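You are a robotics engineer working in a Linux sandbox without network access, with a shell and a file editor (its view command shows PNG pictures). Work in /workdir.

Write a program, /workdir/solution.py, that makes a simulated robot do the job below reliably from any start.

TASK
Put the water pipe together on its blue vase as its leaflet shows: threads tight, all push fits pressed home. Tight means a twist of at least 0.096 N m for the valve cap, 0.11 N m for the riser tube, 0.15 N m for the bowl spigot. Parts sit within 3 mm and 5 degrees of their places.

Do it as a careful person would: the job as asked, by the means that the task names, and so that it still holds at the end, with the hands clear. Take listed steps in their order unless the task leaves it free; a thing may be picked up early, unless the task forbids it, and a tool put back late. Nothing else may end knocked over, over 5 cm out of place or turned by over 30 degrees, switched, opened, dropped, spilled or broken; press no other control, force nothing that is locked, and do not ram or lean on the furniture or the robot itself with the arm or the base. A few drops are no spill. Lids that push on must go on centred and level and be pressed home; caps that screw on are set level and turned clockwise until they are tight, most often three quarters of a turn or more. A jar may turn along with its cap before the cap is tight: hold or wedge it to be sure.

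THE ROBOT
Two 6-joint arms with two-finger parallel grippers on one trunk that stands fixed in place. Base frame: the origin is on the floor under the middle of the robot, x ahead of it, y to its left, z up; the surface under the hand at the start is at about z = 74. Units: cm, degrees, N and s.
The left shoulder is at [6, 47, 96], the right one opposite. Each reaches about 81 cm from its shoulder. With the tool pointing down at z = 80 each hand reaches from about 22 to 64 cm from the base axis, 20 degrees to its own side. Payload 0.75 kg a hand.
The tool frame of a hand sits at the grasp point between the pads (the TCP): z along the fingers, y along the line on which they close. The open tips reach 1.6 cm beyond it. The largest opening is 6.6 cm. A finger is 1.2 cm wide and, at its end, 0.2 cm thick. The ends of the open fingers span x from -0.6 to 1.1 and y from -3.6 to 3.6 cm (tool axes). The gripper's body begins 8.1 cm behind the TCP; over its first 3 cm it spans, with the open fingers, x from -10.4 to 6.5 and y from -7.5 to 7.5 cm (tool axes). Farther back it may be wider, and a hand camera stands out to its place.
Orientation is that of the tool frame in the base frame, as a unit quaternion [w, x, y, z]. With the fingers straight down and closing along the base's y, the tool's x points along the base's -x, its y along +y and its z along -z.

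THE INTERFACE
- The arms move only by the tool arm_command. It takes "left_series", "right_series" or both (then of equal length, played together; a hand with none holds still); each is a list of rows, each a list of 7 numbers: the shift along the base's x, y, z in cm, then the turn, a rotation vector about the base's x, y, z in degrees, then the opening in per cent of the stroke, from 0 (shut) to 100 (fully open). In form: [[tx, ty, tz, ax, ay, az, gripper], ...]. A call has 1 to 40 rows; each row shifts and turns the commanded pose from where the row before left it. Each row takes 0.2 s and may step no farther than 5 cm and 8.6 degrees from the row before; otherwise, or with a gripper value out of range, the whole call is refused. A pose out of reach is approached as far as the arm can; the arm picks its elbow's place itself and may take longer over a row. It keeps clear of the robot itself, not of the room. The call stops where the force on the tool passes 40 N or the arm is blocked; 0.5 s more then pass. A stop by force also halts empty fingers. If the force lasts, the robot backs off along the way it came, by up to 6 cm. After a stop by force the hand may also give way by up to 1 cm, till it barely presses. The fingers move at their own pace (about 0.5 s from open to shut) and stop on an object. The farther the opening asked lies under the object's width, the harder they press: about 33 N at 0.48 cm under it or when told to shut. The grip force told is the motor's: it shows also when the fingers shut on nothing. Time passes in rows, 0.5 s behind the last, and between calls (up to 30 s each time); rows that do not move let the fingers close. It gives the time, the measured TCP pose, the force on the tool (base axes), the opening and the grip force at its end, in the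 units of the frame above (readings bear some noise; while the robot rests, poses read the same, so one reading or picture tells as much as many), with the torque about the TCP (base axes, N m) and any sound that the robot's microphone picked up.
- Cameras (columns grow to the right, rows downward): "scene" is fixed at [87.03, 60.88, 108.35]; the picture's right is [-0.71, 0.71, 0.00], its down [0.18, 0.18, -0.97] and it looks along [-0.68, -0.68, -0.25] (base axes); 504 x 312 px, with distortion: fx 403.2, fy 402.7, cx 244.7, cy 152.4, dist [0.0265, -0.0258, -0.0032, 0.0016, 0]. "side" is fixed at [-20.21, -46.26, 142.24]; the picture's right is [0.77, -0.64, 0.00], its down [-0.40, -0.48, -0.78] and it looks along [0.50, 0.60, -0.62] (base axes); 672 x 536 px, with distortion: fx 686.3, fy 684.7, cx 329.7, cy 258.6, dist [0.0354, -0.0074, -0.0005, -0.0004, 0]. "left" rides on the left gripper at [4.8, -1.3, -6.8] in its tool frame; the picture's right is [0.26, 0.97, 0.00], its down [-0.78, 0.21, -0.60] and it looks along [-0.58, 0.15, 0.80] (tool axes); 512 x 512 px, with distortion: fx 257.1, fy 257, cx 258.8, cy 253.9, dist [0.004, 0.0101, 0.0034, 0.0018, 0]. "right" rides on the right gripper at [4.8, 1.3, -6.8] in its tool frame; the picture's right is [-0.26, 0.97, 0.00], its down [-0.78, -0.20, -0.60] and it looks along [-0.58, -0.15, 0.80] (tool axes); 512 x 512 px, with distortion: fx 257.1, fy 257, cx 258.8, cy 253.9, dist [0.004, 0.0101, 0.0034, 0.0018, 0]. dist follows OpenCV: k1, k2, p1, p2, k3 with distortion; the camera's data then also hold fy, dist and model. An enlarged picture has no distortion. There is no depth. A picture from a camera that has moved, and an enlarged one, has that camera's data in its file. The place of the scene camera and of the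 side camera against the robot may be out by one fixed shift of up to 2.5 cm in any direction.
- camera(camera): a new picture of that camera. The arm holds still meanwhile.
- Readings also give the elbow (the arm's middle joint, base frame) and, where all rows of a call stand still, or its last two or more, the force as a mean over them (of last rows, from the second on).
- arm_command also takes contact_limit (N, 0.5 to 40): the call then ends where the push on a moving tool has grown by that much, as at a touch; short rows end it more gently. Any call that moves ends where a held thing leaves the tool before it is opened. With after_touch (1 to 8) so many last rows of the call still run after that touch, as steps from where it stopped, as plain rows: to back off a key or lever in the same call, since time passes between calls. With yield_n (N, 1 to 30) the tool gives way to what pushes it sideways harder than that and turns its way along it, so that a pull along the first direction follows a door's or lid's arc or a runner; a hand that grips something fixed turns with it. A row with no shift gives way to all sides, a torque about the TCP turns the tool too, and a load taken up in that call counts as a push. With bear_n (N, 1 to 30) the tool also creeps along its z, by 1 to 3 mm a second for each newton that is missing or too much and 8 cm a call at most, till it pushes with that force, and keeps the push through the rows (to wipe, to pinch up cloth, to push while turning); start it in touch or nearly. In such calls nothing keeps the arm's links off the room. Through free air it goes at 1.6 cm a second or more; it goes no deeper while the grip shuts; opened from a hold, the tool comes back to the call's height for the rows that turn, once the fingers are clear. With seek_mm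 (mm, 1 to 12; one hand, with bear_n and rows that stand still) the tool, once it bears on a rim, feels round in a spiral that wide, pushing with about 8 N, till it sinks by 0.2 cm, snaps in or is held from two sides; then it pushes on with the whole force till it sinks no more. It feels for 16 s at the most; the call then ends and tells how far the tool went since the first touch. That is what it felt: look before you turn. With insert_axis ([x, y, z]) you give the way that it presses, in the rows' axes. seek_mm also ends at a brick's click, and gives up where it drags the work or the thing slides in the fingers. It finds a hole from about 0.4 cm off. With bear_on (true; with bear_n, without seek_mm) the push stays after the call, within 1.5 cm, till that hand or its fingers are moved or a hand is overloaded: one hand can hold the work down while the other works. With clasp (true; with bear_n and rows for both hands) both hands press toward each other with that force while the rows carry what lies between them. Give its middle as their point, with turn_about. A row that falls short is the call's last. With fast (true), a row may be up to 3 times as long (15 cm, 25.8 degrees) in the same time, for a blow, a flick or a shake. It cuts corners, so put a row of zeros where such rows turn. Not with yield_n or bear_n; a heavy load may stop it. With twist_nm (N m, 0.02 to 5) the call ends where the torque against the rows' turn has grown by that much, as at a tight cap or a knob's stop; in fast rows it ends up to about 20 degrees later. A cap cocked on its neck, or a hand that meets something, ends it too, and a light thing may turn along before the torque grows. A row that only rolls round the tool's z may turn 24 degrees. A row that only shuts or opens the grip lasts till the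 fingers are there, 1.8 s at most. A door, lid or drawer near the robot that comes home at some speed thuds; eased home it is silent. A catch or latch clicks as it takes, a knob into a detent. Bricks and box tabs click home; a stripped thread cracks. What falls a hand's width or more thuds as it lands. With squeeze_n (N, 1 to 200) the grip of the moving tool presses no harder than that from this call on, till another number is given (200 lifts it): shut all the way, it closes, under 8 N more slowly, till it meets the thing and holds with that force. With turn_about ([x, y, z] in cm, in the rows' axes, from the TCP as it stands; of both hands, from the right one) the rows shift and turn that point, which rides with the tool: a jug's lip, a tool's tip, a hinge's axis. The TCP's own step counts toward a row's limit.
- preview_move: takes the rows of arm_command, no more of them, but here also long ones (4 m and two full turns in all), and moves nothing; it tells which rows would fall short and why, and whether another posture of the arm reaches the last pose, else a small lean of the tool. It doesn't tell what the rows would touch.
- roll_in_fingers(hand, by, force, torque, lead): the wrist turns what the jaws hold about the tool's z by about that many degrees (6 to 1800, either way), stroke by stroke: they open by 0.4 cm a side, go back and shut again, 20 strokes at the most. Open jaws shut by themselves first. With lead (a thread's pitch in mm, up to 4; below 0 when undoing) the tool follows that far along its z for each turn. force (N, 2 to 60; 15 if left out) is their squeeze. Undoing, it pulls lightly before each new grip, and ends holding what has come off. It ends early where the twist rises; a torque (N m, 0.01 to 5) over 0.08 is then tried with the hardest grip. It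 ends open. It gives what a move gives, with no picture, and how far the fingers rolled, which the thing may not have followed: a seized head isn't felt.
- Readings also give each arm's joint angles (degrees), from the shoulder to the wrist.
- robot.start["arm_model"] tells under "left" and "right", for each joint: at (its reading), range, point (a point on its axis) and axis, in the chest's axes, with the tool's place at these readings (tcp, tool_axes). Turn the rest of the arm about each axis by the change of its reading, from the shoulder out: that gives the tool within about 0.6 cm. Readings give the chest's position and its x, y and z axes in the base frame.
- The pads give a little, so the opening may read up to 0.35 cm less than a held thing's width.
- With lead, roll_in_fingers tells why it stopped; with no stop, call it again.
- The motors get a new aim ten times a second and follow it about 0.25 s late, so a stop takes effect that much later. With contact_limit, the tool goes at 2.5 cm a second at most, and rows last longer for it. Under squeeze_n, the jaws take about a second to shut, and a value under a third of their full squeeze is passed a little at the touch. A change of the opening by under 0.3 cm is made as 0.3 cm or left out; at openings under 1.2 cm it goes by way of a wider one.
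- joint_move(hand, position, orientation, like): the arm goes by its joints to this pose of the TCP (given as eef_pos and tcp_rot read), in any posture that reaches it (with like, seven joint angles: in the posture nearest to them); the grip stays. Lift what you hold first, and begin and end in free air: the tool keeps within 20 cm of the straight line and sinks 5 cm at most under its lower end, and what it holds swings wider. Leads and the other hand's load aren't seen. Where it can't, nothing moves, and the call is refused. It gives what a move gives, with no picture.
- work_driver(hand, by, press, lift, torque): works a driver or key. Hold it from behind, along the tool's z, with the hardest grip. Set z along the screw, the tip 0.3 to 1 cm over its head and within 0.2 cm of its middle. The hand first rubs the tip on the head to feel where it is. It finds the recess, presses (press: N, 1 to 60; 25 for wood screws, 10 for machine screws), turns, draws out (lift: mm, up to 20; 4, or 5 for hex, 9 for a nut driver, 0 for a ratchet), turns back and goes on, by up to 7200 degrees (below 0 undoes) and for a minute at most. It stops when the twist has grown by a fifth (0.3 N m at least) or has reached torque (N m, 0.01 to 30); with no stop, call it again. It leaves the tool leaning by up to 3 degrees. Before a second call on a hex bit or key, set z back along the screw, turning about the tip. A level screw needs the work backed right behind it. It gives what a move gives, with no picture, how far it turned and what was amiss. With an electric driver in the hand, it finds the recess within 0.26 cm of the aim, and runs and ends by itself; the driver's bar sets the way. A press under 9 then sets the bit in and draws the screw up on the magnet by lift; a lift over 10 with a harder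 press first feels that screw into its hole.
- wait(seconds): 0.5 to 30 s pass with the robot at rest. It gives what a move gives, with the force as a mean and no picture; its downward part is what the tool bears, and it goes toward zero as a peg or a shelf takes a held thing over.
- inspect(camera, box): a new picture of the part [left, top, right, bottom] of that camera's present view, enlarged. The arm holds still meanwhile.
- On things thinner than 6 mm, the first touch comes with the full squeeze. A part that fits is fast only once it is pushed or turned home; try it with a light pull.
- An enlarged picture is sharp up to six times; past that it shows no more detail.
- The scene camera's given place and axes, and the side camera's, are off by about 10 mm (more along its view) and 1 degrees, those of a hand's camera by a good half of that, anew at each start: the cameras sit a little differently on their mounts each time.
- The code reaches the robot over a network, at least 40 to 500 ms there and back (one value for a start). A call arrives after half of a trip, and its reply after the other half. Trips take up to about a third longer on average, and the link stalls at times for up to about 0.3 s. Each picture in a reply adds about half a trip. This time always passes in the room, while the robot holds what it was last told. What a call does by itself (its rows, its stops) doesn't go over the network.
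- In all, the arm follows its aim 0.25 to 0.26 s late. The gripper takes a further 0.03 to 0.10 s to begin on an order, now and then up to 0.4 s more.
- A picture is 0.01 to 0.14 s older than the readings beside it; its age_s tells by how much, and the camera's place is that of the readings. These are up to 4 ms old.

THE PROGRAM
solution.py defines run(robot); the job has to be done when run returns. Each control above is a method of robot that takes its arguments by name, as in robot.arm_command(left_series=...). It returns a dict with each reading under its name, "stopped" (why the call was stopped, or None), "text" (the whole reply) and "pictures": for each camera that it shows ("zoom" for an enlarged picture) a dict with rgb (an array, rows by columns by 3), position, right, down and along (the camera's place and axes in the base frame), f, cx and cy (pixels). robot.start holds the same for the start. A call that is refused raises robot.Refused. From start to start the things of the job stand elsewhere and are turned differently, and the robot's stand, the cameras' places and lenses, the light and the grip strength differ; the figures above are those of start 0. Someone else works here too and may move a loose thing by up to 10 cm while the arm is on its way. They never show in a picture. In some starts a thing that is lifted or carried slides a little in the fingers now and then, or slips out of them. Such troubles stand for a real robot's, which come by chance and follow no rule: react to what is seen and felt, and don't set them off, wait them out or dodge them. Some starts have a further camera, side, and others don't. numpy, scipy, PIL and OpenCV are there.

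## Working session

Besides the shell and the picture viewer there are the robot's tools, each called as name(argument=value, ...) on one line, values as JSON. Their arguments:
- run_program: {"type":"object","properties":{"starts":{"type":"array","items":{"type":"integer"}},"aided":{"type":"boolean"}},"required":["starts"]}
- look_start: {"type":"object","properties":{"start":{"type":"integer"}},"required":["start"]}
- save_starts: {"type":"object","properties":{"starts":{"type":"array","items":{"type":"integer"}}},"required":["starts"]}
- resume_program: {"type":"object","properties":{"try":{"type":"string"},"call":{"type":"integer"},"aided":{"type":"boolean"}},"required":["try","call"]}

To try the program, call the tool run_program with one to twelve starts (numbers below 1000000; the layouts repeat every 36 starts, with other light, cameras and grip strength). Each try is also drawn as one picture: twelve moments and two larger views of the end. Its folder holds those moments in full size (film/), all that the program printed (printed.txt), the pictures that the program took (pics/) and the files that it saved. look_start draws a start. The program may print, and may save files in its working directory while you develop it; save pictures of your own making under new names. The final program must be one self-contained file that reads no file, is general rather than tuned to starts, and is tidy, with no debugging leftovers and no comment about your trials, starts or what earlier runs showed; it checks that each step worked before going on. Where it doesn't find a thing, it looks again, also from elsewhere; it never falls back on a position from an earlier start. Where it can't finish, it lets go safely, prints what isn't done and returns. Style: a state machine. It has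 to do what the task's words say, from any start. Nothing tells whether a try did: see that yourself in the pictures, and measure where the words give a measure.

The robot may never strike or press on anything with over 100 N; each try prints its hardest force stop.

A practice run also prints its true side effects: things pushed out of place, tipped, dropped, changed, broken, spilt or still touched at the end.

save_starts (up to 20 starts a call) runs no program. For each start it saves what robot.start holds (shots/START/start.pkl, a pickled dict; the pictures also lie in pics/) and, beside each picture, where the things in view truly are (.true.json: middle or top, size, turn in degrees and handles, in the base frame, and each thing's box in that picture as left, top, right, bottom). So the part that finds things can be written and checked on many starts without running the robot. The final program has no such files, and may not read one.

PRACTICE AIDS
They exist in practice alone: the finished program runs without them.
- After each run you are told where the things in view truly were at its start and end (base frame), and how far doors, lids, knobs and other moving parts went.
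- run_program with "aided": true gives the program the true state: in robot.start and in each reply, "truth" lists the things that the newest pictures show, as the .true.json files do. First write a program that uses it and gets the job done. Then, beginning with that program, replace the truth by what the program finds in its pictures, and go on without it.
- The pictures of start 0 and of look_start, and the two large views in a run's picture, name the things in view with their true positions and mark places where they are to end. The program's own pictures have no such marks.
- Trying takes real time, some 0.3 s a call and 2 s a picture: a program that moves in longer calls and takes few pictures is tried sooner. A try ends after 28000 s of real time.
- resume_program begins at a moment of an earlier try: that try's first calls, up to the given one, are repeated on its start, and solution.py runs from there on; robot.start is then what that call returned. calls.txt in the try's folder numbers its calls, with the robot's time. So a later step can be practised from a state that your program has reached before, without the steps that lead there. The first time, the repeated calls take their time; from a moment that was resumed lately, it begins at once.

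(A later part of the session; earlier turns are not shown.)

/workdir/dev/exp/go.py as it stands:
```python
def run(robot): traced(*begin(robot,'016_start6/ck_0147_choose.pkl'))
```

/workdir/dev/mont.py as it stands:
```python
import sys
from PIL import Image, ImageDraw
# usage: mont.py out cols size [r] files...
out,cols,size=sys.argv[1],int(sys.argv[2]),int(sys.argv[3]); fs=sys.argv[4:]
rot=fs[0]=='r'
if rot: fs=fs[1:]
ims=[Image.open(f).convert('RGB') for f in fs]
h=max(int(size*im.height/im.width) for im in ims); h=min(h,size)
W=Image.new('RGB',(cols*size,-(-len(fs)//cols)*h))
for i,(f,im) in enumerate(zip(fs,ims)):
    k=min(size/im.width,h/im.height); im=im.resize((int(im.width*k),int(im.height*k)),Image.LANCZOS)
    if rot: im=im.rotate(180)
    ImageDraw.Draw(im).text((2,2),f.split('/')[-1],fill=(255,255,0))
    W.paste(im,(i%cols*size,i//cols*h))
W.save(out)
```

```bash
cd /workdir/dev; cat src/j_job.py; cat exp/trace.py exp/e2.py mk.sh from.sh lg
```

```text
# ---------------------------------------------------------------- choosing places and errands

def footprint(thing):
    return norm((thing.pose @ thing.shape.corners - thing.middle)[:, :2], axis=1).max()


class Planner(Crew):
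    def loose(self):
        return [thing for thing in self.world.known() if not thing.parent and thing.name not in FIXTURES + ("vase",)]

    def distances(self, things):
        """For each square of the chart, the level distance to the nearest of these things."""
        points = np.vstack([cloud(thing.name, thing.pose) for thing in things] + [np.zeros((1, 3))])
        return cKDTree(np.unique(points[:, :2].round(1), axis=0)).query(self.chart.spots[..., :2])[0]

    def free_table(self):
        """For each square, how far the table round it is known to be free of all but the kit's own parts."""
        fixtures = self.distances([thing for thing in self.world.known() if thing.name in FIXTURES])
        return np.minimum(np.minimum(fixtures, self.chart.away(self.chart.clutter()) + 1), self.inside + 3)

    def fence(self):
        """Notes the area within which the parts lay; things are only ever put down there."""
        points = np.vstack([cloud(thing.name, thing.pose) for thing in self.loose() + [self.things["vase"]]])
        sides = ConvexHull(points[:, :2]).equations
        self.inside = -(self.chart.spots[..., :2] @ sides[:, :2].T + sides[:, 2]).max(-1)

    def awkwardness(self, spots):
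        """How badly the pipe would stand at these spots for one arm to work from above while the other watches."""
        near, far = np.sort([norm((spots - arm.tool.base.local @ arm.model.shoulder)[..., :2], axis=-1)
                             for arm in self.arms], 0)
        return 3 * np.maximum(near - 49.5, 0) + np.maximum(38 - near, 0) + 0.4 * np.maximum(far - 68, 0) + np.maximum(
            28 - spots[..., 0], 0)

    def best_site(self):
        vase = self.things["vase"]
        cost = self.awkwardness(self.chart.spots) + 0.05 * norm(self.chart.spots - vase.pose.p, axis=-1)
        cost += 10 * np.maximum(7.5 - self.free_table(), 0)
        for name, room in (("rack", 9), ("leaflet", 10)):
            cost += np.maximum(room - self.distances([self.things[name]] * self.things[name].known), 0)
        for thing in self.loose():
            distance = self.distances([thing])
            cost += (2.5 + 3 * (thing.name in ("hub", "dish"))) * (distance < 7.0) + 0.7 * (distance < 9)
        return self.chart.spots[np.unravel_index(cost.argmin(), cost.shape)]

    def seat(self, step):
        return self.things[step.onto].pose @ step.seat

    def errand_to(self, thing, goals, rise, start=None, more=(), arms=None):
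        errands = [Errand(self.space(arm, thing, more=more), thing, start or thing.pose, goals, rise)
                   for arm in arms or self.arms]
        return min(errands, key=lambda errand: errand.cost)

    def planned_pipe(self, site, name):
        """Points on the pipe as it will stand at a site when it is this part's turn, and the part's seat on it."""
        poses = {"vase": Pose(self.things["vase"].pose.R, site)}
        for step in STEPS:
            thing = self.things[step.name]
            if step.name == name:
                return [cloud(*placed) for placed in poses.items()], poses[step.onto] @ step.seat
            poses[step.name] = poses[step.onto] @ (thing.local if isinstance(thing.parent, Thing) else step.seat)

    def fitting(self, step, site, start=None):
        pipe, seat = self.planned_pipe(site, step.name)
        return self.errand_to(self.things[step.name], [seat @ spin for spin in SPINS], step.mouth + 2, start, pipe)

    def relay(self, step, site):
        """The errand that takes a part to a free place from which it can well be fitted; its cost covers both."""
        thing, best = self.things[step.name], None
        rest, size = resting(thing.name, thing.pose), footprint(thing)
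        others = self.distances([other for other in self.loose() + [self.things["vase"]] if other is not thing])
        room = np.minimum(np.minimum(others, self.free_table()), norm(self.chart.spots - site, axis=-1) - 8.5) - size
        cost = 12 / np.clip(room, 0.01, 4.0)
        for spot, limit in ((site, 48), (thing.middle, 57)):
            shoulder = min((arm.model.shoulder for arm in self.arms), key=lambda shoulder: norm(shoulder - spot))
            cost += (np.maximum(norm((self.chart.spots - shoulder)[..., :2], axis=-1) - limit, 0) / 7) ** 2
        for count in range(12):
            spot = self.chart.spots[np.unravel_index(cost.argmin(), cost.shape)]
            if cost.min() > 30 or best and (count > 2 or best.cost < 12):
                break
            cost[norm(self.chart.spots - spot, axis=-1) < 4] = np.inf
            moved = rest.shifted((spot - rest @ thing.pivot) * [1, 1, 0])
            turned = [moved.turned(spin.R, spot) for spin in SPINS]
            for goals in [turned] if abs(rest.axis[2]) > 0.99 else [[pose] for pose in turned[::3]]:
                onward = self.fitting(step, site, goals[0]).cost
                if onward < (best.cost - 3 if best else np.inf):
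                    errand = self.errand_to(thing, goals, 4.0)
                    errand.cost += onward
                    if errand.cost < (best.cost if best else np.inf):
                        best = errand
        return best


# ---------------------------------------------------------------- the job, as a state machine

class Job(Planner):
    """Each state is a method that does one piece of work and returns the next state."""

    def __init__(self, robot):
        super().__init__(robot)
        self.todo, self.site, self.errand, self.troubles = list(STEPS), None, None, 0

    def run(self, state):
        while state:
            try:
                state = state()
            except Trouble as trouble:
                print(trouble)
                return

    def survey(self):
        for arm in self.arms:
            self.calibrate(arm)
        self.search(list(SHAPES), 16)
        self.world.relax()
        for thing in sorted(self.world.known(), key=lambda thing: -thing.trust):
            self.world.settle(thing, 3.0)
        self.floor = TABLE
        self.fence()
        return self.choose

    def choose(self):
        if not self.todo:
            return self.finish
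        step, vase = self.todo[0], self.things["vase"]
        thing = self.things[step.name]
        for needed in (vase, thing):
            if needed.trust <= SURE:
                self.search([needed.name], 10, needed.middle)
            if not needed.known:
                raise Trouble(f"the {needed.name} was not found")
        if self.site is None and self.awkwardness(vase.pose.p) > 5:
            self.site = self.best_site()
        if self.site is not None:
            return self.make_site
        if thing.parent is self.things[step.onto]:
            return self.fasten
        self.errand, self.fitting_now = self.fitting(step, vase.pose.p), True
        if self.errand.cost > 10:
            relay = self.relay(step, vase.pose.p)
            if relay and relay.cost < self.errand.cost + 1:
                self.errand, self.fitting_now = relay, False
        return self.take

    def make_site(self):
        """Clears the pipe's site, part by part, and then brings the vase there."""
        vase, self.fitting_now = self.things["vase"], False
        for step in self.todo:
            thing = self.things[step.name]
            if thing in self.loose() and self.chart.read(self.distances([thing]), self.site[None])[0] < 6.9:
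                self.errand = self.relay(step, self.site)
                return self.take
        self.errand = self.errand_to(vase, [Pose(p=self.site) @ spin for spin in SPINS], 7.0)
        return self.take

    def take(self):
        errand = self.errand
        if errand is None or errand.cost == np.inf:
            raise Trouble("there is no way to take a part")
        arm, thing, grip = errand.arm, errand.thing, errand.grip

        def tool():
            return (spun_like(thing.pose, errand.start) if thing.shape.round else thing.pose) @ grip.pose

        arm.opening = grip.opening
        self.approach(arm, backed(tool(), 5), tool().shifted(5 * EZ), tool())
        for back in (2.0, 0.0):
            thing.loosen(variances([0.1, 0.1, 0.03], 1.0))
            if not self.look(arm, thing.middle, thing.shape.radius + 1, thing)[0]:
                thing.trust = 0.0
                arm.glide(backed(arm.tool.pose, 3))
                return self.choose
            if norm(tool().p - (errand.start @ grip.pose).p) > 1.2:
                arm.glide(backed(arm.tool.pose, 3))
                return self.choose
            arm.reach(backed(tool(), back), 0.12)
        arm.set_fingers(grip.width - SQUASH.get(thing.name, 9))
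        if abs(arm.width - grip.width + 0.15) > 0.5:
            raise Trouble(f"the fingers closed to {arm.width} on the {thing.name}")
        offset = arm.tool.pose.inv @ (tool() @ PINCH) - PINCH
        thing.put(arm.tool.pose @ grip.pose.inv.shifted(offset * [1, 0, 1]), variances([0.2, 0.1, 0.2], [3, 5, 3]), arm.tool)
        arm.held = thing
        arm.glide(arm.tool.pose.shifted(EZ * (10.5 if thing.middle[2] > 80 and thing.name == "hub" else 4.5)), 1.5)
        self.look(arm, thing.middle, thing.shape.radius + 1, thing)
        return self.fit if self.fitting_now else self.set_down

    def carrying(self, pose):
        """The tool's pose that gives the held thing this pose, turned about its axis as planned."""
        errand = self.errand
        return spun_like(pose, errand.goal @ errand.grip.pose @ errand.thing.local) @ errand.thing.local.inv

    def let_go(self, arm):
        arm.set_fingers(arm.width + 1.1)
        arm.held = None
        arm.glide(backed(arm.tool.pose, 4.0), 1.5)

    def set_down(self):
        arm, thing, goal = self.errand.arm, self.errand.thing, self.errand.goal
        self.approach(arm, self.carrying(goal.shifted(5 * EZ)), self.carrying(goal))
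        thing.loosen(variances([0.1, 0.02, 0.1], 1.5))
        self.look(arm, thing.middle, thing.shape.radius + 1, thing)
        arm.reach(self.carrying(goal.shifted(0.6 * EZ)), 0.2, pace=1.5)
        arm.glide(self.carrying(goal.shifted(-0.15 * EZ)), 0.3, free=False)
        thing.put(resting(thing.name, thing.pose), variances([0.3, 0.3, 0.1], 2.0))
        self.let_go(arm)
        self.look(arm, thing.middle, thing.shape.radius + 1, thing)
        if thing.name == "vase":
            self.site = None
            self.world.settle(thing)
        return self.choose

    def height(self, step):
        """How far a part is above its seat."""
        return (self.seat(step).inv @ self.things[step.name].middle)[2] - SHAPES[step.name].middle[2]

    def fit(self):
        step, arm, thing = self.todo[0], self.errand.arm, self.errand.thing
        onto = self.things[step.onto]

        def tool(height):
            return self.carrying(self.seat(step) @ Pose(p=height * EZ))

        self.approach(arm, tool(step.mouth + 2), tool(0))
        thing.loosen(variances([0.1, 0.02, 0.1], 1.5))
        mouth = self.seat(step) @ (step.mouth * EZ)
        self.look(arm, mouth + EZ, 5, onto, thing)
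        for height in (1.0, 0.4):
            self.watch(arm.other, thing, onto, mouth + EZ, 2.0)
            self.look(arm.other, mouth + EZ, 4.5, onto, thing)
            arm.reach(tool(step.entry + height), height / 6, thing.local @ ((step.mouth - step.entry) * EZ))
        self.look(arm.other, mouth + EZ, 4.5, onto, thing)
        arm.reach(tool(step.entry + 0.4), 0.07, thing.local @ ((step.mouth - step.entry) * EZ))
        arm.glide(tool(max(step.entry - 0.6, 0) if step.name != "ball" else 0.95), 0.3, free=False)
        thing.loosen(variances([0.1, 0.02, 0.1], 1.5))
        self.look(arm.other, mouth + EZ, 4.5, onto, thing)
        if self.height(step) > step.entry - 0.1:
            raise Trouble(f"the {thing.name} did not go in")
        if not step.press and step.name != "ball":
            arm.glide(tool(0.1), 0.6, free=False)
            thing.loosen(variances([0.1, 0.02, 0.1], 1.5))
            self.look(arm.other, thing.middle, 4.5, onto, thing)
        seat = self.seat(step) @ Pose(p=(self.height(step) if step.press or step.torque else 0) * EZ)
        thing.put(spun_like(seat, thing.pose), variances([0.06, 0.06, 0.2], 1.5), onto)
        self.let_go(arm)
        self.look(arm.other, thing.middle, thing.shape.radius + 1.5, onto, thing)
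        return self.fasten

    def over(self, step, point, opening):
        """The arm that best works on a part from straight above, and its tool's pose in the frame of the part's seat."""
        ways = [spin @ Pose(tool_axes(0), point) for spin in SPINS]
        costs = [self.space(arm, self.things[step.name]).rate([self.seat(step) @ way.shifted(0.5 * EZ) for way in ways], opening, 4.0)
                 for arm in self.arms]
        hand, way = np.unravel_index(np.argmin(costs), (2, len(ways)))
        if np.min(costs) == np.inf:
            raise Trouble(f"neither hand can get at the {step.name} from above")
        return self.arms[hand], ways[way]

    def fasten(self):
        step = self.todo[0]
        return self.press if step.press else self.screw if step.torque else self.confirm

    def press(self):
        step = self.todo[0]
        thing, onto, (top, opening) = self.things[step.name], self.things[step.onto], step.press
        arm, way = self.over(step, [0.33, 0, top + TIP], opening)

        def tool(height):
            return self.seat(step) @ way.shifted(height * EZ)

        arm.opening = max(opening, 3.5)
        clear = self.height(step) + thing.shape.height - top
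        self.approach(arm, tool(clear + 2.5), tool(0))
        self.look(arm, thing.pose @ (top * EZ), thing.shape.radius + 1, thing)
        arm.opening = opening
        arm.reach(tool(clear + 0.5), 0.1)
        arm.glide(tool(self.height(step)), 0.4, free=False)
        for force in (8, 16, 24, 30):
            arm.lean(tool(arm.tool.pose.p[2] - tool(0).p[2]), force)
            thing.loosen(variances([0.03, 0.03, 0.5], 1.0))
            self.look(arm.other, thing.pose @ (top * EZ), 4.5, onto, thing)
        arm.lean(arm.tool.pose, 0)
        arm.glide(tool(clear + 3))
        return self.confirm

    def screw(self):
        pass

    def confirm(self):
        step = self.todo.pop(0)
        return self.choose

    def finish(self):
        pass


# ---- development tracing (not part of the final program)
import pickle, time, os, sys, traceback
cv2.setNumThreads(1)
np.set_printoptions(precision=2,suppress=True,linewidth=220)
NAME={'water pipe vase':'vase','large white seal':'white seal','water pipe hub':'hub','valve ball':'ball','small black seal':'black seal','valve cap':'valve cap','hose spigot':'hose spigot','riser tube':'riser','brass collar':'collar','green stem bead':'bead','coal dish':'dish','bowl spigot':'bowl spigot','orange bowl seal':'orange seal','clay pipe head':'head','coal lid':'lid'}
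class T: f=None; n=0; t=0; truth={}; fresh={}; pics=0; last=None
def log(*a):
    if T.f is None: T.f=open('log.txt','w')
    print(T.n,*[round(float(x),2) if isinstance(x,(float,np.floating)) else x for x in a],file=T.f,flush=True)
USUAL=('eef_pos','tcp_rot','force','torque','width','angles','elbow','chest','time','text','pictures','truth','stopped','joints allow')
class Spy:
    def __init__(s,robot): s.robot=robot; s.start=robot.start; s.Refused=robot.Refused
    def __getattr__(s,name):
        def call(**k):
            r=getattr(s.robot,name)(**k); T.n+=1; T.t=r.get('time',T.t)
            if r.get('truth'): T.fresh={NAME[t['name']]:t for t in r['truth'] if t['name'] in NAME}; T.truth.update(T.fresh)
            if name not in('camera','inspect'):
                T.last=r; h=k.get('hand') or ('left' if 'left_series' in k else 'right')
                log('   .',name[:4],h[0],len(k.get(h+'_series',[])),{a:b for a,b in k.items() if 'series' not in a and a!='hand'} or '',np.array(r[h+'_eef_pos']),'F',np.array(r[h+'_force']),'Mz',r[h+'_wrist_torque'][2],'w',r[h+'_width'],r[h+'_grip_force'],r['stopped'] or '',{a:b for a,b in r.items() if not any(u in a for u in USUAL)} or '')
            return r
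        return call
def overlay(fit,text,size=300):
    view,shape,pose=fit.view,fit.shape,fit.pose
    uv=view.project(pose@shape.corners); lo,hi=np.maximum(uv.min(0),0),np.minimum(uv.max(0),view.size); s=max((hi-lo).max()*1.3,20); c=(lo+hi)/2; k=size/s
    M=np.array([[k,0,size/2-k*c[0]],[0,k,size/2-k*c[1]]]); im=cv2.warpAffine(view.rgb,M,(size,size),flags=cv2.INTER_CUBIC)
    if hasattr(fit,'agreement') and len(fit.agreement)==len(fit.outline.uv):
        for (u,v),a in zip(fit.outline.uv*k+M[:,2],fit.agreement): cv2.circle(im,(int(u*16),int(v*16)),10,(0,255,0) if a>.35 else (255,0,0),-1,cv2.LINE_AA,4)
    im=np.ascontiguousarray(im[::-1,::-1,::-1]); cv2.putText(im,text,(3,14),0,.45,(0,255,255),1)
    T.pics+=1; cv2.imwrite(f'fit_{T.n:04d}_{T.pics:04d}_{text.split(":")[0].replace(" ","_")}.jpg',im)
def after(cls,name):
    def wrap_(hook):
        old=getattr(cls,name)
        def new(*a,**k): r=old(*a,**k); hook(r,*a,**k); return r
        new.__name__=name; setattr(cls,name,new)
    return wrap_
def told(th):
    t=T.fresh.get(th.name)
    return f"{th.middle} t{angle(th.pose.axis,EZ):.1f}"+(f" loc {th.local.p}" if th.parent else '')+(f" TRUE {t['centre']} t{t['tilt']} y{t['yaw']:.0f}" if t else '')
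@after(Shot,'match')
def _(fit,shot,frame,shape): T.fit=fit; T.before=frame.pose@shape.middle
@after(World,'check')
def _(r,world,shot,th):
    f=T.fit
    if r is None and f.share<.15: return
    if not QUIET[0] or r is False: 
        log('  check',shot.arm.hand[0],th.name,'ok' if r else r,f.score,f.share,round(getattr(f,'surprise',-1)),told(th)); overlay(f,f'{th.name}: {T.n} {f.score:.2f} {"ok" if r else r}')
QUIET=[0]
_review=World.review
def review(w,s): QUIET[0]=1; _review(w,s); QUIET[0]=0
World.review=review
@after(World,'admit')
def _(r,world,shot,th,fit): log('  FOUND',shot.arm.hand[0],th.name,fit.score,'weak',fit.weakest(),told(th)); overlay(fit,f'found {th.name}: {T.n} {fit.score:.2f}')
@after(Shot,'sheet')
def _(r,shot): log('  sheet',r[0],r[1].p,heading(r[1].R[:,0]))
class Saver(pickle.Pickler):
    def persistent_id(s,o):
        if isinstance(o,Spy): return ('robot',0)
        if isinstance(o,type) and globals().get(o.__name__) is o: return ('cls',o.__name__)
        if isinstance(o,Shape): return ('shape',[k for k in SHAPES if SHAPES[k] is o][0])
        if isinstance(o,Step): return ('step',STEPS.index(o))
def save(job,state):
    with open(f'ck_{T.n:04d}_{state}.pkl','wb') as f: Saver(f).dump((job,state,T.n))
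def load(path,robot):
    class L(pickle.Unpickler):
        def persistent_load(s,i): return {'robot':lambda k:robot,'cls':globals().get,'shape':SHAPES.get,'step':STEPS.__getitem__}[i[0]](i[1])
    job,state,T.n=L(open(path,'rb')).load(); return job,state
@after(Arm,'glide')
def _(r,arm,pose,*a,**k): T.f.seek(T.f.tell()-1); print(' miss',(10*(arm.tool.pose@PINCH-pose@PINCH)).round(1),file=T.f)
def traced(job,state,stop=None):
    while state:
        log('STATE',state.__name__,job.todo[0].name if job.todo else '',f'{T.t:.0f}s cpu {time.process_time():.0f}'); save(job,state.__name__)
        if stop and stop(job,state.__name__): return
        try: state=state()
        except Exception: log(traceback.format_exc()); return
        e=job.errand
        if state and state.__name__=='take' and e and e.cost<np.inf: log('ERRAND',e.arm.hand,e.thing.name,e.cost,'fit' if job.fitting_now else e.goal.p,'tilts',angle((e.start@e.grip.pose).axis,-EZ),angle((e.goal@e.grip.pose).axis,-EZ))
def begin(robot,ck=None,stop=None):
    robot=Spy(robot)
    if ck: job,state=load('/workdir/runs/'+ck,robot); T.n=0
    else:
        job,state=Job(robot),'survey'
        for a in job.arms: a.lens.rgb=None
    return job,getattr(job,state)
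def traced(job,state,stop=None):
    while state:
        log('STATE',state.__name__,job.todo[0].name if job.todo else ''); save(job,state.__name__)
        if stop and stop(job,state.__name__): return
        try: state=state()
        except Exception: log(traceback.format_exc()); return
        e=job.errand
        if state and state.__name__=='take' and e and e.cost<np.inf: log('ERRAND',e.arm.hand,e.thing.name,e.cost,'fit' if job.fitting_now else e.goal.p,'tilts',angle((e.start@e.grip.pose).axis,-EZ),angle((e.goal@e.grip.pose).axis,-EZ))
def run(robot):
    robot=Spy(robot); job=Job(robot)
    for a in job.arms: a.lens.rgb=None
    traced(job,job.survey)
    for t in job.things.values(): log(t.name,t.trust,len(t.sightings),t.middle,round(angle(t.pose.axis,EZ)),(t.middle-T.truth[t.name]['centre'],T.truth[t.name]['tilt']) if t.name in T.truth else '')
#!/bin/bash
# mk.sh [exp]: build solution.py from src (+ tracing and an experiment)
cd /workdir/dev
if [ -z "$1" ]; then cat src/*.py > ../solution.py; else cat src/*.py exp/trace.py exp/$1.py > ../solution.py; fi
python3 -m py_compile ../solution.py && wc -l ../solution.py
#!/bin/bash
# from.sh [run/ck_file]: traced job from a checkpoint (or from the start)
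cd /workdir/dev
if [ -z "$1" ]; then A=None; else A="'$1'"; fi
echo "def run(robot): traced(*begin(robot,$A))" > exp/go.py; ./mk.sh go
#!/bin/bash
# lg run [from-pattern]: compact log
sed -n "/${2:-.}/,\$p" /workdir/runs/$1*/log.txt | sed -e 's/  */ /g' -e 's/\[ /[/g' -e 's/ \]/]/g' -e 's/, / /g' -e 's/ \. arm_//' -e 's/ check//' | cut -c1-${W:-190}
```

```bash
cd /workdir/dev; ./lg 019; ls ../runs/019_start6 | head -80
```

```text
0 STATE choose white seal 0s cpu 0
0 ERRAND right white seal 4.62 fit tilts 0.11 0.3
0 STATE take white seal 0s cpu 1
1 r 12 [46.15 -2.71 82.29] F [-8.3 -9.5 0.9] Mz -0.09 w 2.41 0.1 
2 r white seal ok 0.8 0.98 1 [48.1 -2.56 75.25] t0.2 TRUE [48.1 -2.7 75.2] t0 y95
3 r 6 [46.02 -3.19 79.02] F [-1.5 -2.3 1.6] Mz 0.0 w 2.41 0.0 miss [-0.9 -1.5 -1.4]
4 r 4 [46.09 -3.2 78.64] F [9.4 10.8 -2.8] Mz 0.0 w 2.41 0.0 miss [-0.6 -1.8 -5.2]
5 r 3 [46.52 -2.87 80.09] F [-6.2 -7.6 -0.1] Mz 0.08 w 2.41 0.0 miss [4.3 1.7 9.1]
6 r 4 [46.07 -3.28 78.82] F [2.8 2.3 1.1] Mz -0.03 w 2.41 0.0 miss [-0.9 -2.4 -3.4]
7 r 3 [46.29 -2.91 79.57] F [-8.4 -9.8 0.9] Mz -0.04 w 2.41 0.1 miss [1.4 1.3 4.]
8 r white seal ok 0.81 0.9 0 [48.09 -2.57 75.25] t0.2 TRUE [48.1 -2.7 75.2] t0 y95
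9 r 6 [45.94 -3.19 76.64] F [1.2 1.5 1.9] Mz 0.04 w 2.41 0.1 miss [-2. -1.5 -5.1]
10 r 4 [46.2 -2.8 77.49] F [-5.7 -7.1 0.5] Mz 0.07 w 2.41 0.1 miss [0.8 2.6 3.3]
11 r 3 [45.79 -3.22 76.48] F [10.4 11.3 -3.] Mz 0.08 w 2.41 0.1 miss [-3.4 -1.7 -6.9]
12 r 3 [46.22 -2.86 77.46] F [3.6 3.5 -3.1] Mz 0.05 w 2.41 0.0 miss [1.3 2. 2.8]
13 r 3 [45.95 -3.16 77.11] F [1.3 2.5 -2.8] Mz 0.1 w 2.41 0.0 miss [-1.6 -1. -0.7]
14 r 1 [45.96 -3.16 77.14] F [4.1 4.9 -0.7] Mz 0.09 w 0.92 32.6 
15 r 6 [46.11 -2.98 81.8] F [1. 0.4 -3.7] Mz -0.03 w 0.92 32.6 miss [1.4 1.6 1.5]
16 r white seal ok 0.79 0.68 1 [48.2 -2.62 80.01] t1.9 loc [0.32 -2.18 3.25] TRUE [48.2 -2.7 80.0] t2 y92
16 STATE fit white seal 209s cpu 2
17 r 14 [39.31 -11.79 89.58] F [-0.7 -0.4 1.6] Mz 0.08 w 0.92 33.2 
18 r vase ok 0.6 0.59 2 [40.81 -13.53 79.25] t0.3 TRUE [40.8 -13.7 79.2] t0 y-88
18 r white seal ok 0.67 0.69 0 [40.95 -13.55 87.72] t0.6 loc [0.35 -2.17 3.25] TRUE [40.9 -13.7 87.7] t0 y29
19 l 27 [38.39 -2.39 88.08] F [-3.8 4.3 2.4] Mz -0.1 w 6.61 0.0 
20 l vase ok 0.64 0.41 1 [40.82 -13.53 79.25] t0.2 TRUE [40.8 -13.7 79.2] t0 y-88
20 l white seal ok 0.75 0.75 4 [40.94 -13.57 87.57] t0.2 loc [0.32 -2.17 3.26] TRUE [40.9 -13.7 87.6] t0 y29
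21 r 2 [39.26 -11.87 88.66] F [1.3 1.2 1.3] Mz 0.06 w 0.92 32.4 miss [1. -0.3 0.2]
22 l 3 [38.6 -2.35 88.26] F [0. -0.9 0.4] Mz -0.02 w 6.61 0.1 
23 l vase ok 0.6 0.35 0 [40.82 -13.54 79.25] t0.2 TRUE [40.8 -13.7 79.2] t0 y-88
23 l white seal ok 0.8 0.75 1 [40.88 -13.61 86.74] t0.4 loc [0.31 -2.17 3.26] TRUE [40.9 -13.8 86.7] t1 y29
24 r 2 [39.22 -11.89 88.21] F [1. 0.2 2.1] Mz 0.06 w 0.92 33.1 miss [0.7 -0.6 1.7]
25 r 2 [39.21 -11.82 88.07] F [0.2 0.5 1.6] Mz 0.06 w 0.92 32.8 miss [0.6 -0. 0.2]
26 r 3 [39.15 -11.83 87.95] F [-5.4 -4.9 0.4] Mz 0.04 w 0.92 33.2 miss [-0.2 -0. -1.]
27 l vase ok 0.57 0.31 0 [40.81 -13.53 79.25] t0.2 TRUE [40.8 -13.7 79.2] t0 y-88
27 l white seal ok 0.84 0.73 1 [40.79 -13.56 86.06] t0.1 loc [0.31 -2.17 3.26] TRUE [40.8 -13.7 86.1] t0 y29
28 r 7 [39.09 -11.84 87.13] F [-0.2 0.2 0.9] Mz 0.02 w 0.92 33.0 miss [-0.3 -0. 0.9]
29 l vase ok 0.53 0.3 0 [40.81 -13.54 79.25] t0.2 TRUE [40.8 -13.7 79.2] t0 y-88
29 l white seal ok 0.81 0.58 0 [40.78 -13.55 85.24] t0.4 loc [0.29 -2.17 3.26] TRUE [40.7 -13.7 85.2] t0 y29
30 r 1 [39.08 -11.85 87.09] F [-0.4 0. 1.8] Mz 0.02 w 2.02 0.1 
31 r 7 [39.11 -11.75 91.08] F [0.3 0.4 -3.] Mz -0.06 w 2.02 0.1 miss [-0.6 0.9 -0.1]
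32 l vase ok 0.42 0.29 0 [40.8 -13.54 79.25] t0.2 TRUE [40.8 -13.7 79.2] t0 y-88
32 l white seal ok 0.88 0.82 22 [40.78 -13.55 84.32] t0.3 loc [-0.01 0.01 9.07] TRUE [40.7 -13.7 84.3] t0 y29
32 STATE fasten white seal 235s cpu 4
32 STATE press white seal 235s cpu 4
33 r 6 [41.06 -13.2 89.56] F [-2. -1.8 0.8] Mz 0.09 w 4.3 0.1 
34 r white seal ok 0.74 0.98 0 [40.79 -13.57 84.31] t0.2 loc [-0.01 -0.01 9.07] TRUE [40.7 -13.7 84.3] t0 y29
35 r 4 [41.09 -13.14 87.59] F [0.9 0.6 1.1] Mz -0.07 w 4.3 0.1 miss [0.5 -0.5 0.6]
36 r 3 [41.04 -13.09 87.01] F [0.3 1.1 2.2] Mz -0.05 w 4.3 0.2 miss [-0.1 -0.1 -0.1]
37 r 3 [41.03 -13.07 86.97] F [-1.2 -0.2 6.2] Mz -0.06 w 4.32 0.1 
38 l vase ok 0.58 0.21 1 [40.8 -13.54 79.25] t0.2 TRUE [40.8 -13.7 79.2] t0 y-88
38 l white seal ok 0.83 0.69 0 [40.78 -13.57 84.28] t0.4 loc [-0.02 -0. 9.04] TRUE [40.7 -13.7 84.3] t0 y29
39 r 4 [41.01 -13.09 86.97] F [-0.5 -1. 9.4] Mz -0.01 w 4.32 0.3 
40 l vase ok 0.58 0.21 1 [40.8 -13.55 79.25] t0.3 TRUE [40.8 -13.7 79.2] t0 y-88
40 l white seal ok 0.83 0.69 0 [40.76 -13.58 84.28] t0.4 loc [-0.03 -0.01 9.03] TRUE [40.7 -13.7 84.3] t0 y29
41 r 5 [41.05 -13.1 86.84] F [1.5 1.3 18.5] Mz -0.11 w 4.3 0.1 {'heard': 'snap'}
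42 l vase ok 0.57 0.21 1 [40.8 -13.55 79.25] t0.3 TRUE [40.7 -13.7 79.2] t0 y-88
42 l white seal ok 0.83 0.7 1 [40.79 -13.57 84.19] t0.3 loc [0. 0. 8.94] TRUE [40.7 -13.7 84.2] t0 y29
43 r 4 [41.04 -13.11 86.84] F [-1. -1. 22.7] Mz -0.12 w 4.3 0.1 
44 l vase ok 0.58 0.19 1 [40.8 -13.55 79.25] t0.3 TRUE [40.7 -13.7 79.2] t0 y-88
44 l white seal ok 0.83 0.7 0 [40.8 -13.57 84.19] t0.3 loc [0.01 0. 8.94] TRUE [40.7 -13.7 84.2] t0 y29
45 r 10 [41. -13.07 86.87] F [-0.6 -0.6 0.] Mz 0.02 w 4.3 0.1 
46 r 6 [41.09 -12.96 89.97] F [1.4 1.4 -2.8] Mz -0.07 w 4.3 0.1 miss [0.3 1.4 -0.5]
46 STATE confirm white seal 254s cpu 5
46 STATE choose hub 254s cpu 5
46 ERRAND left hub 9.23 fit tilts 18.05 104.95
46 STATE take hub 254s cpu 6
47 l 16 [54.93 11.53 83.21] F [-8.5 6.7 0.3] Mz 0.07 w 3.8 0.1 
48 l hub ok 0.61 0.82 0 [50.14 9.59 76.55] t90.1 TRUE [50.0 9.4 76.6] t90 y72
49 l 5 [55.96 11.55 80.6] F [-8.5 7.6 2.9] Mz 0.06 w 3.8 0.0 miss [1.5 0.3 2.5]
50 l 3 [56.02 11.64 80.45] F [0.1 1.4 4.5] Mz -0.09 w 3.76 0.0 miss [2.1 1.2 0.8]
51 l 2 [56.02 11.66 80.41] F [2.3 0.1 1.9] Mz 0.01 w 3.76 0.0 miss [2.2 1.5 0.5]
52 l 2 [55.99 11.68 80.36] F [9.4 -4.4 1.1] Mz -0.04 w 3.76 0.0 miss [1.7 1.7 0.]
53 l 2 [55.85 11.74 80.37] F [1.1 1.7 0.4] Mz 0.0 w 3.76 0.1 miss [0.2 2.4 0.2]
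54 l hub ok 0.6 0.71 0 [50.12 9.57 76.56] t90.1 TRUE [50.0 9.4 76.6] t90 y72
55 l 4 [57.29 11.93 79.52] F [-5.5 7.4 9.5] Mz 0.1 w 3.73 0.0 miss [9.2 3.5 10.8]
56 l 4 [57.32 11.88 79.53] F [5.7 3.5 16.3] Mz 0.04 w 3.71 0.1 miss [9.4 3. 10.6]
57 l 3 [57.21 11.87 79.51] F [-1. 9.1 21.3] Mz -0.03 w 3.67 0.1 miss [8.4 3. 10.5]
58 l 3 [57.17 11.82 79.5] F [-2.9 13.4 26.2] Mz -0.08 w 3.62 0.1 miss [7.9 2.3 10.3]
59 l 3 [57.23 11.72 79.48] F [7.4 5. 31.6] Mz 0.0 w 3.58 0.0 miss [8.8 1.3 10.4]
60 l 1 [55.82 10.24 79.04] F [-0.2 7. 31.] Mz 0.09 w 0.0 26.0 
60 Traceback (most recent call last):
 File "solution.py" line 2023 in traced
 try: state=state()
 ~~~~~^^
 File "solution.py" line 1834 in take
 raise Trouble(f"the fingers closed to {arm.width} on the {thing.name}")
<run_path>.Trouble: the fingers closed to 0.0 on the hub

calls.txt
ck_0000_choose.pkl
ck_0000_take.pkl
ck_0016_fit.pkl
ck_0032_fasten.pkl
ck_0032_press.pkl
ck_0046_choose.pkl
ck_0046_confirm.pkl
ck_0046_take.pkl
film
film.png
fit_0002_0001_white_seal.jpg
fit_0008_0002_white_seal.jpg
fit_0016_0003_white_seal.jpg
fit_0018_0004_vase.jpg
fit_0018_0005_white_seal.jpg
fit_0020_0006_vase.jpg
fit_0020_0007_white_seal.jpg
fit_0023_0008_vase.jpg
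fit_0023_0009_white_seal.jpg
fit_0027_0010_vase.jpg
fit_0027_0011_white_seal.jpg
fit_0029_0012_vase.jpg
fit_0029_0013_white_seal.jpg
fit_0032_0014_vase.jpg
fit_0032_0015_white_seal.jpg
fit_0034_0016_white_seal.jpg
fit_0038_0017_vase.jpg
fit_0038_0018_white_seal.jpg
fit_0040_0019_vase.jpg
fit_0040_0020_white_seal.jpg
fit_0042_0021_vase.jpg
fit_0042_0022_white_seal.jpg
fit_0044_0023_vase.jpg
fit_0044_0024_white_seal.jpg
fit_0048_0025_hub.jpg
fit_0054_0026_hub.jpg
log.txt
pics
printed.txt
solution.py
```

```bash
cd /workdir/dev; ls ../runs/019_start6/pics | tail -20; ls ../runs/019_start6/film; python3 mont.py /tmp/m.png 2 600 r $(ls ../runs/019_start6/pics/*zoom.png | tail -2)
```

```text
205_zoom.json
205_zoom.png
207_zoom.json
207_zoom.png
211_zoom.json
211_zoom.png
213_zoom.json
213_zoom.png
217_zoom.json
217_zoom.png
219_zoom.json
219_zoom.png
222_zoom.json
222_zoom.png
224_zoom.json
224_zoom.png
229_zoom.json
229_zoom.png
235_zoom.json
235_zoom.png
00_182s.png
01_193s.png
02_193s.png
03_204s.png
04_220s.png
05_232s.png
06_232s.png
07_245s.png
08_259s.png
09_273s.png
10_273s.png
11_275s.png
```

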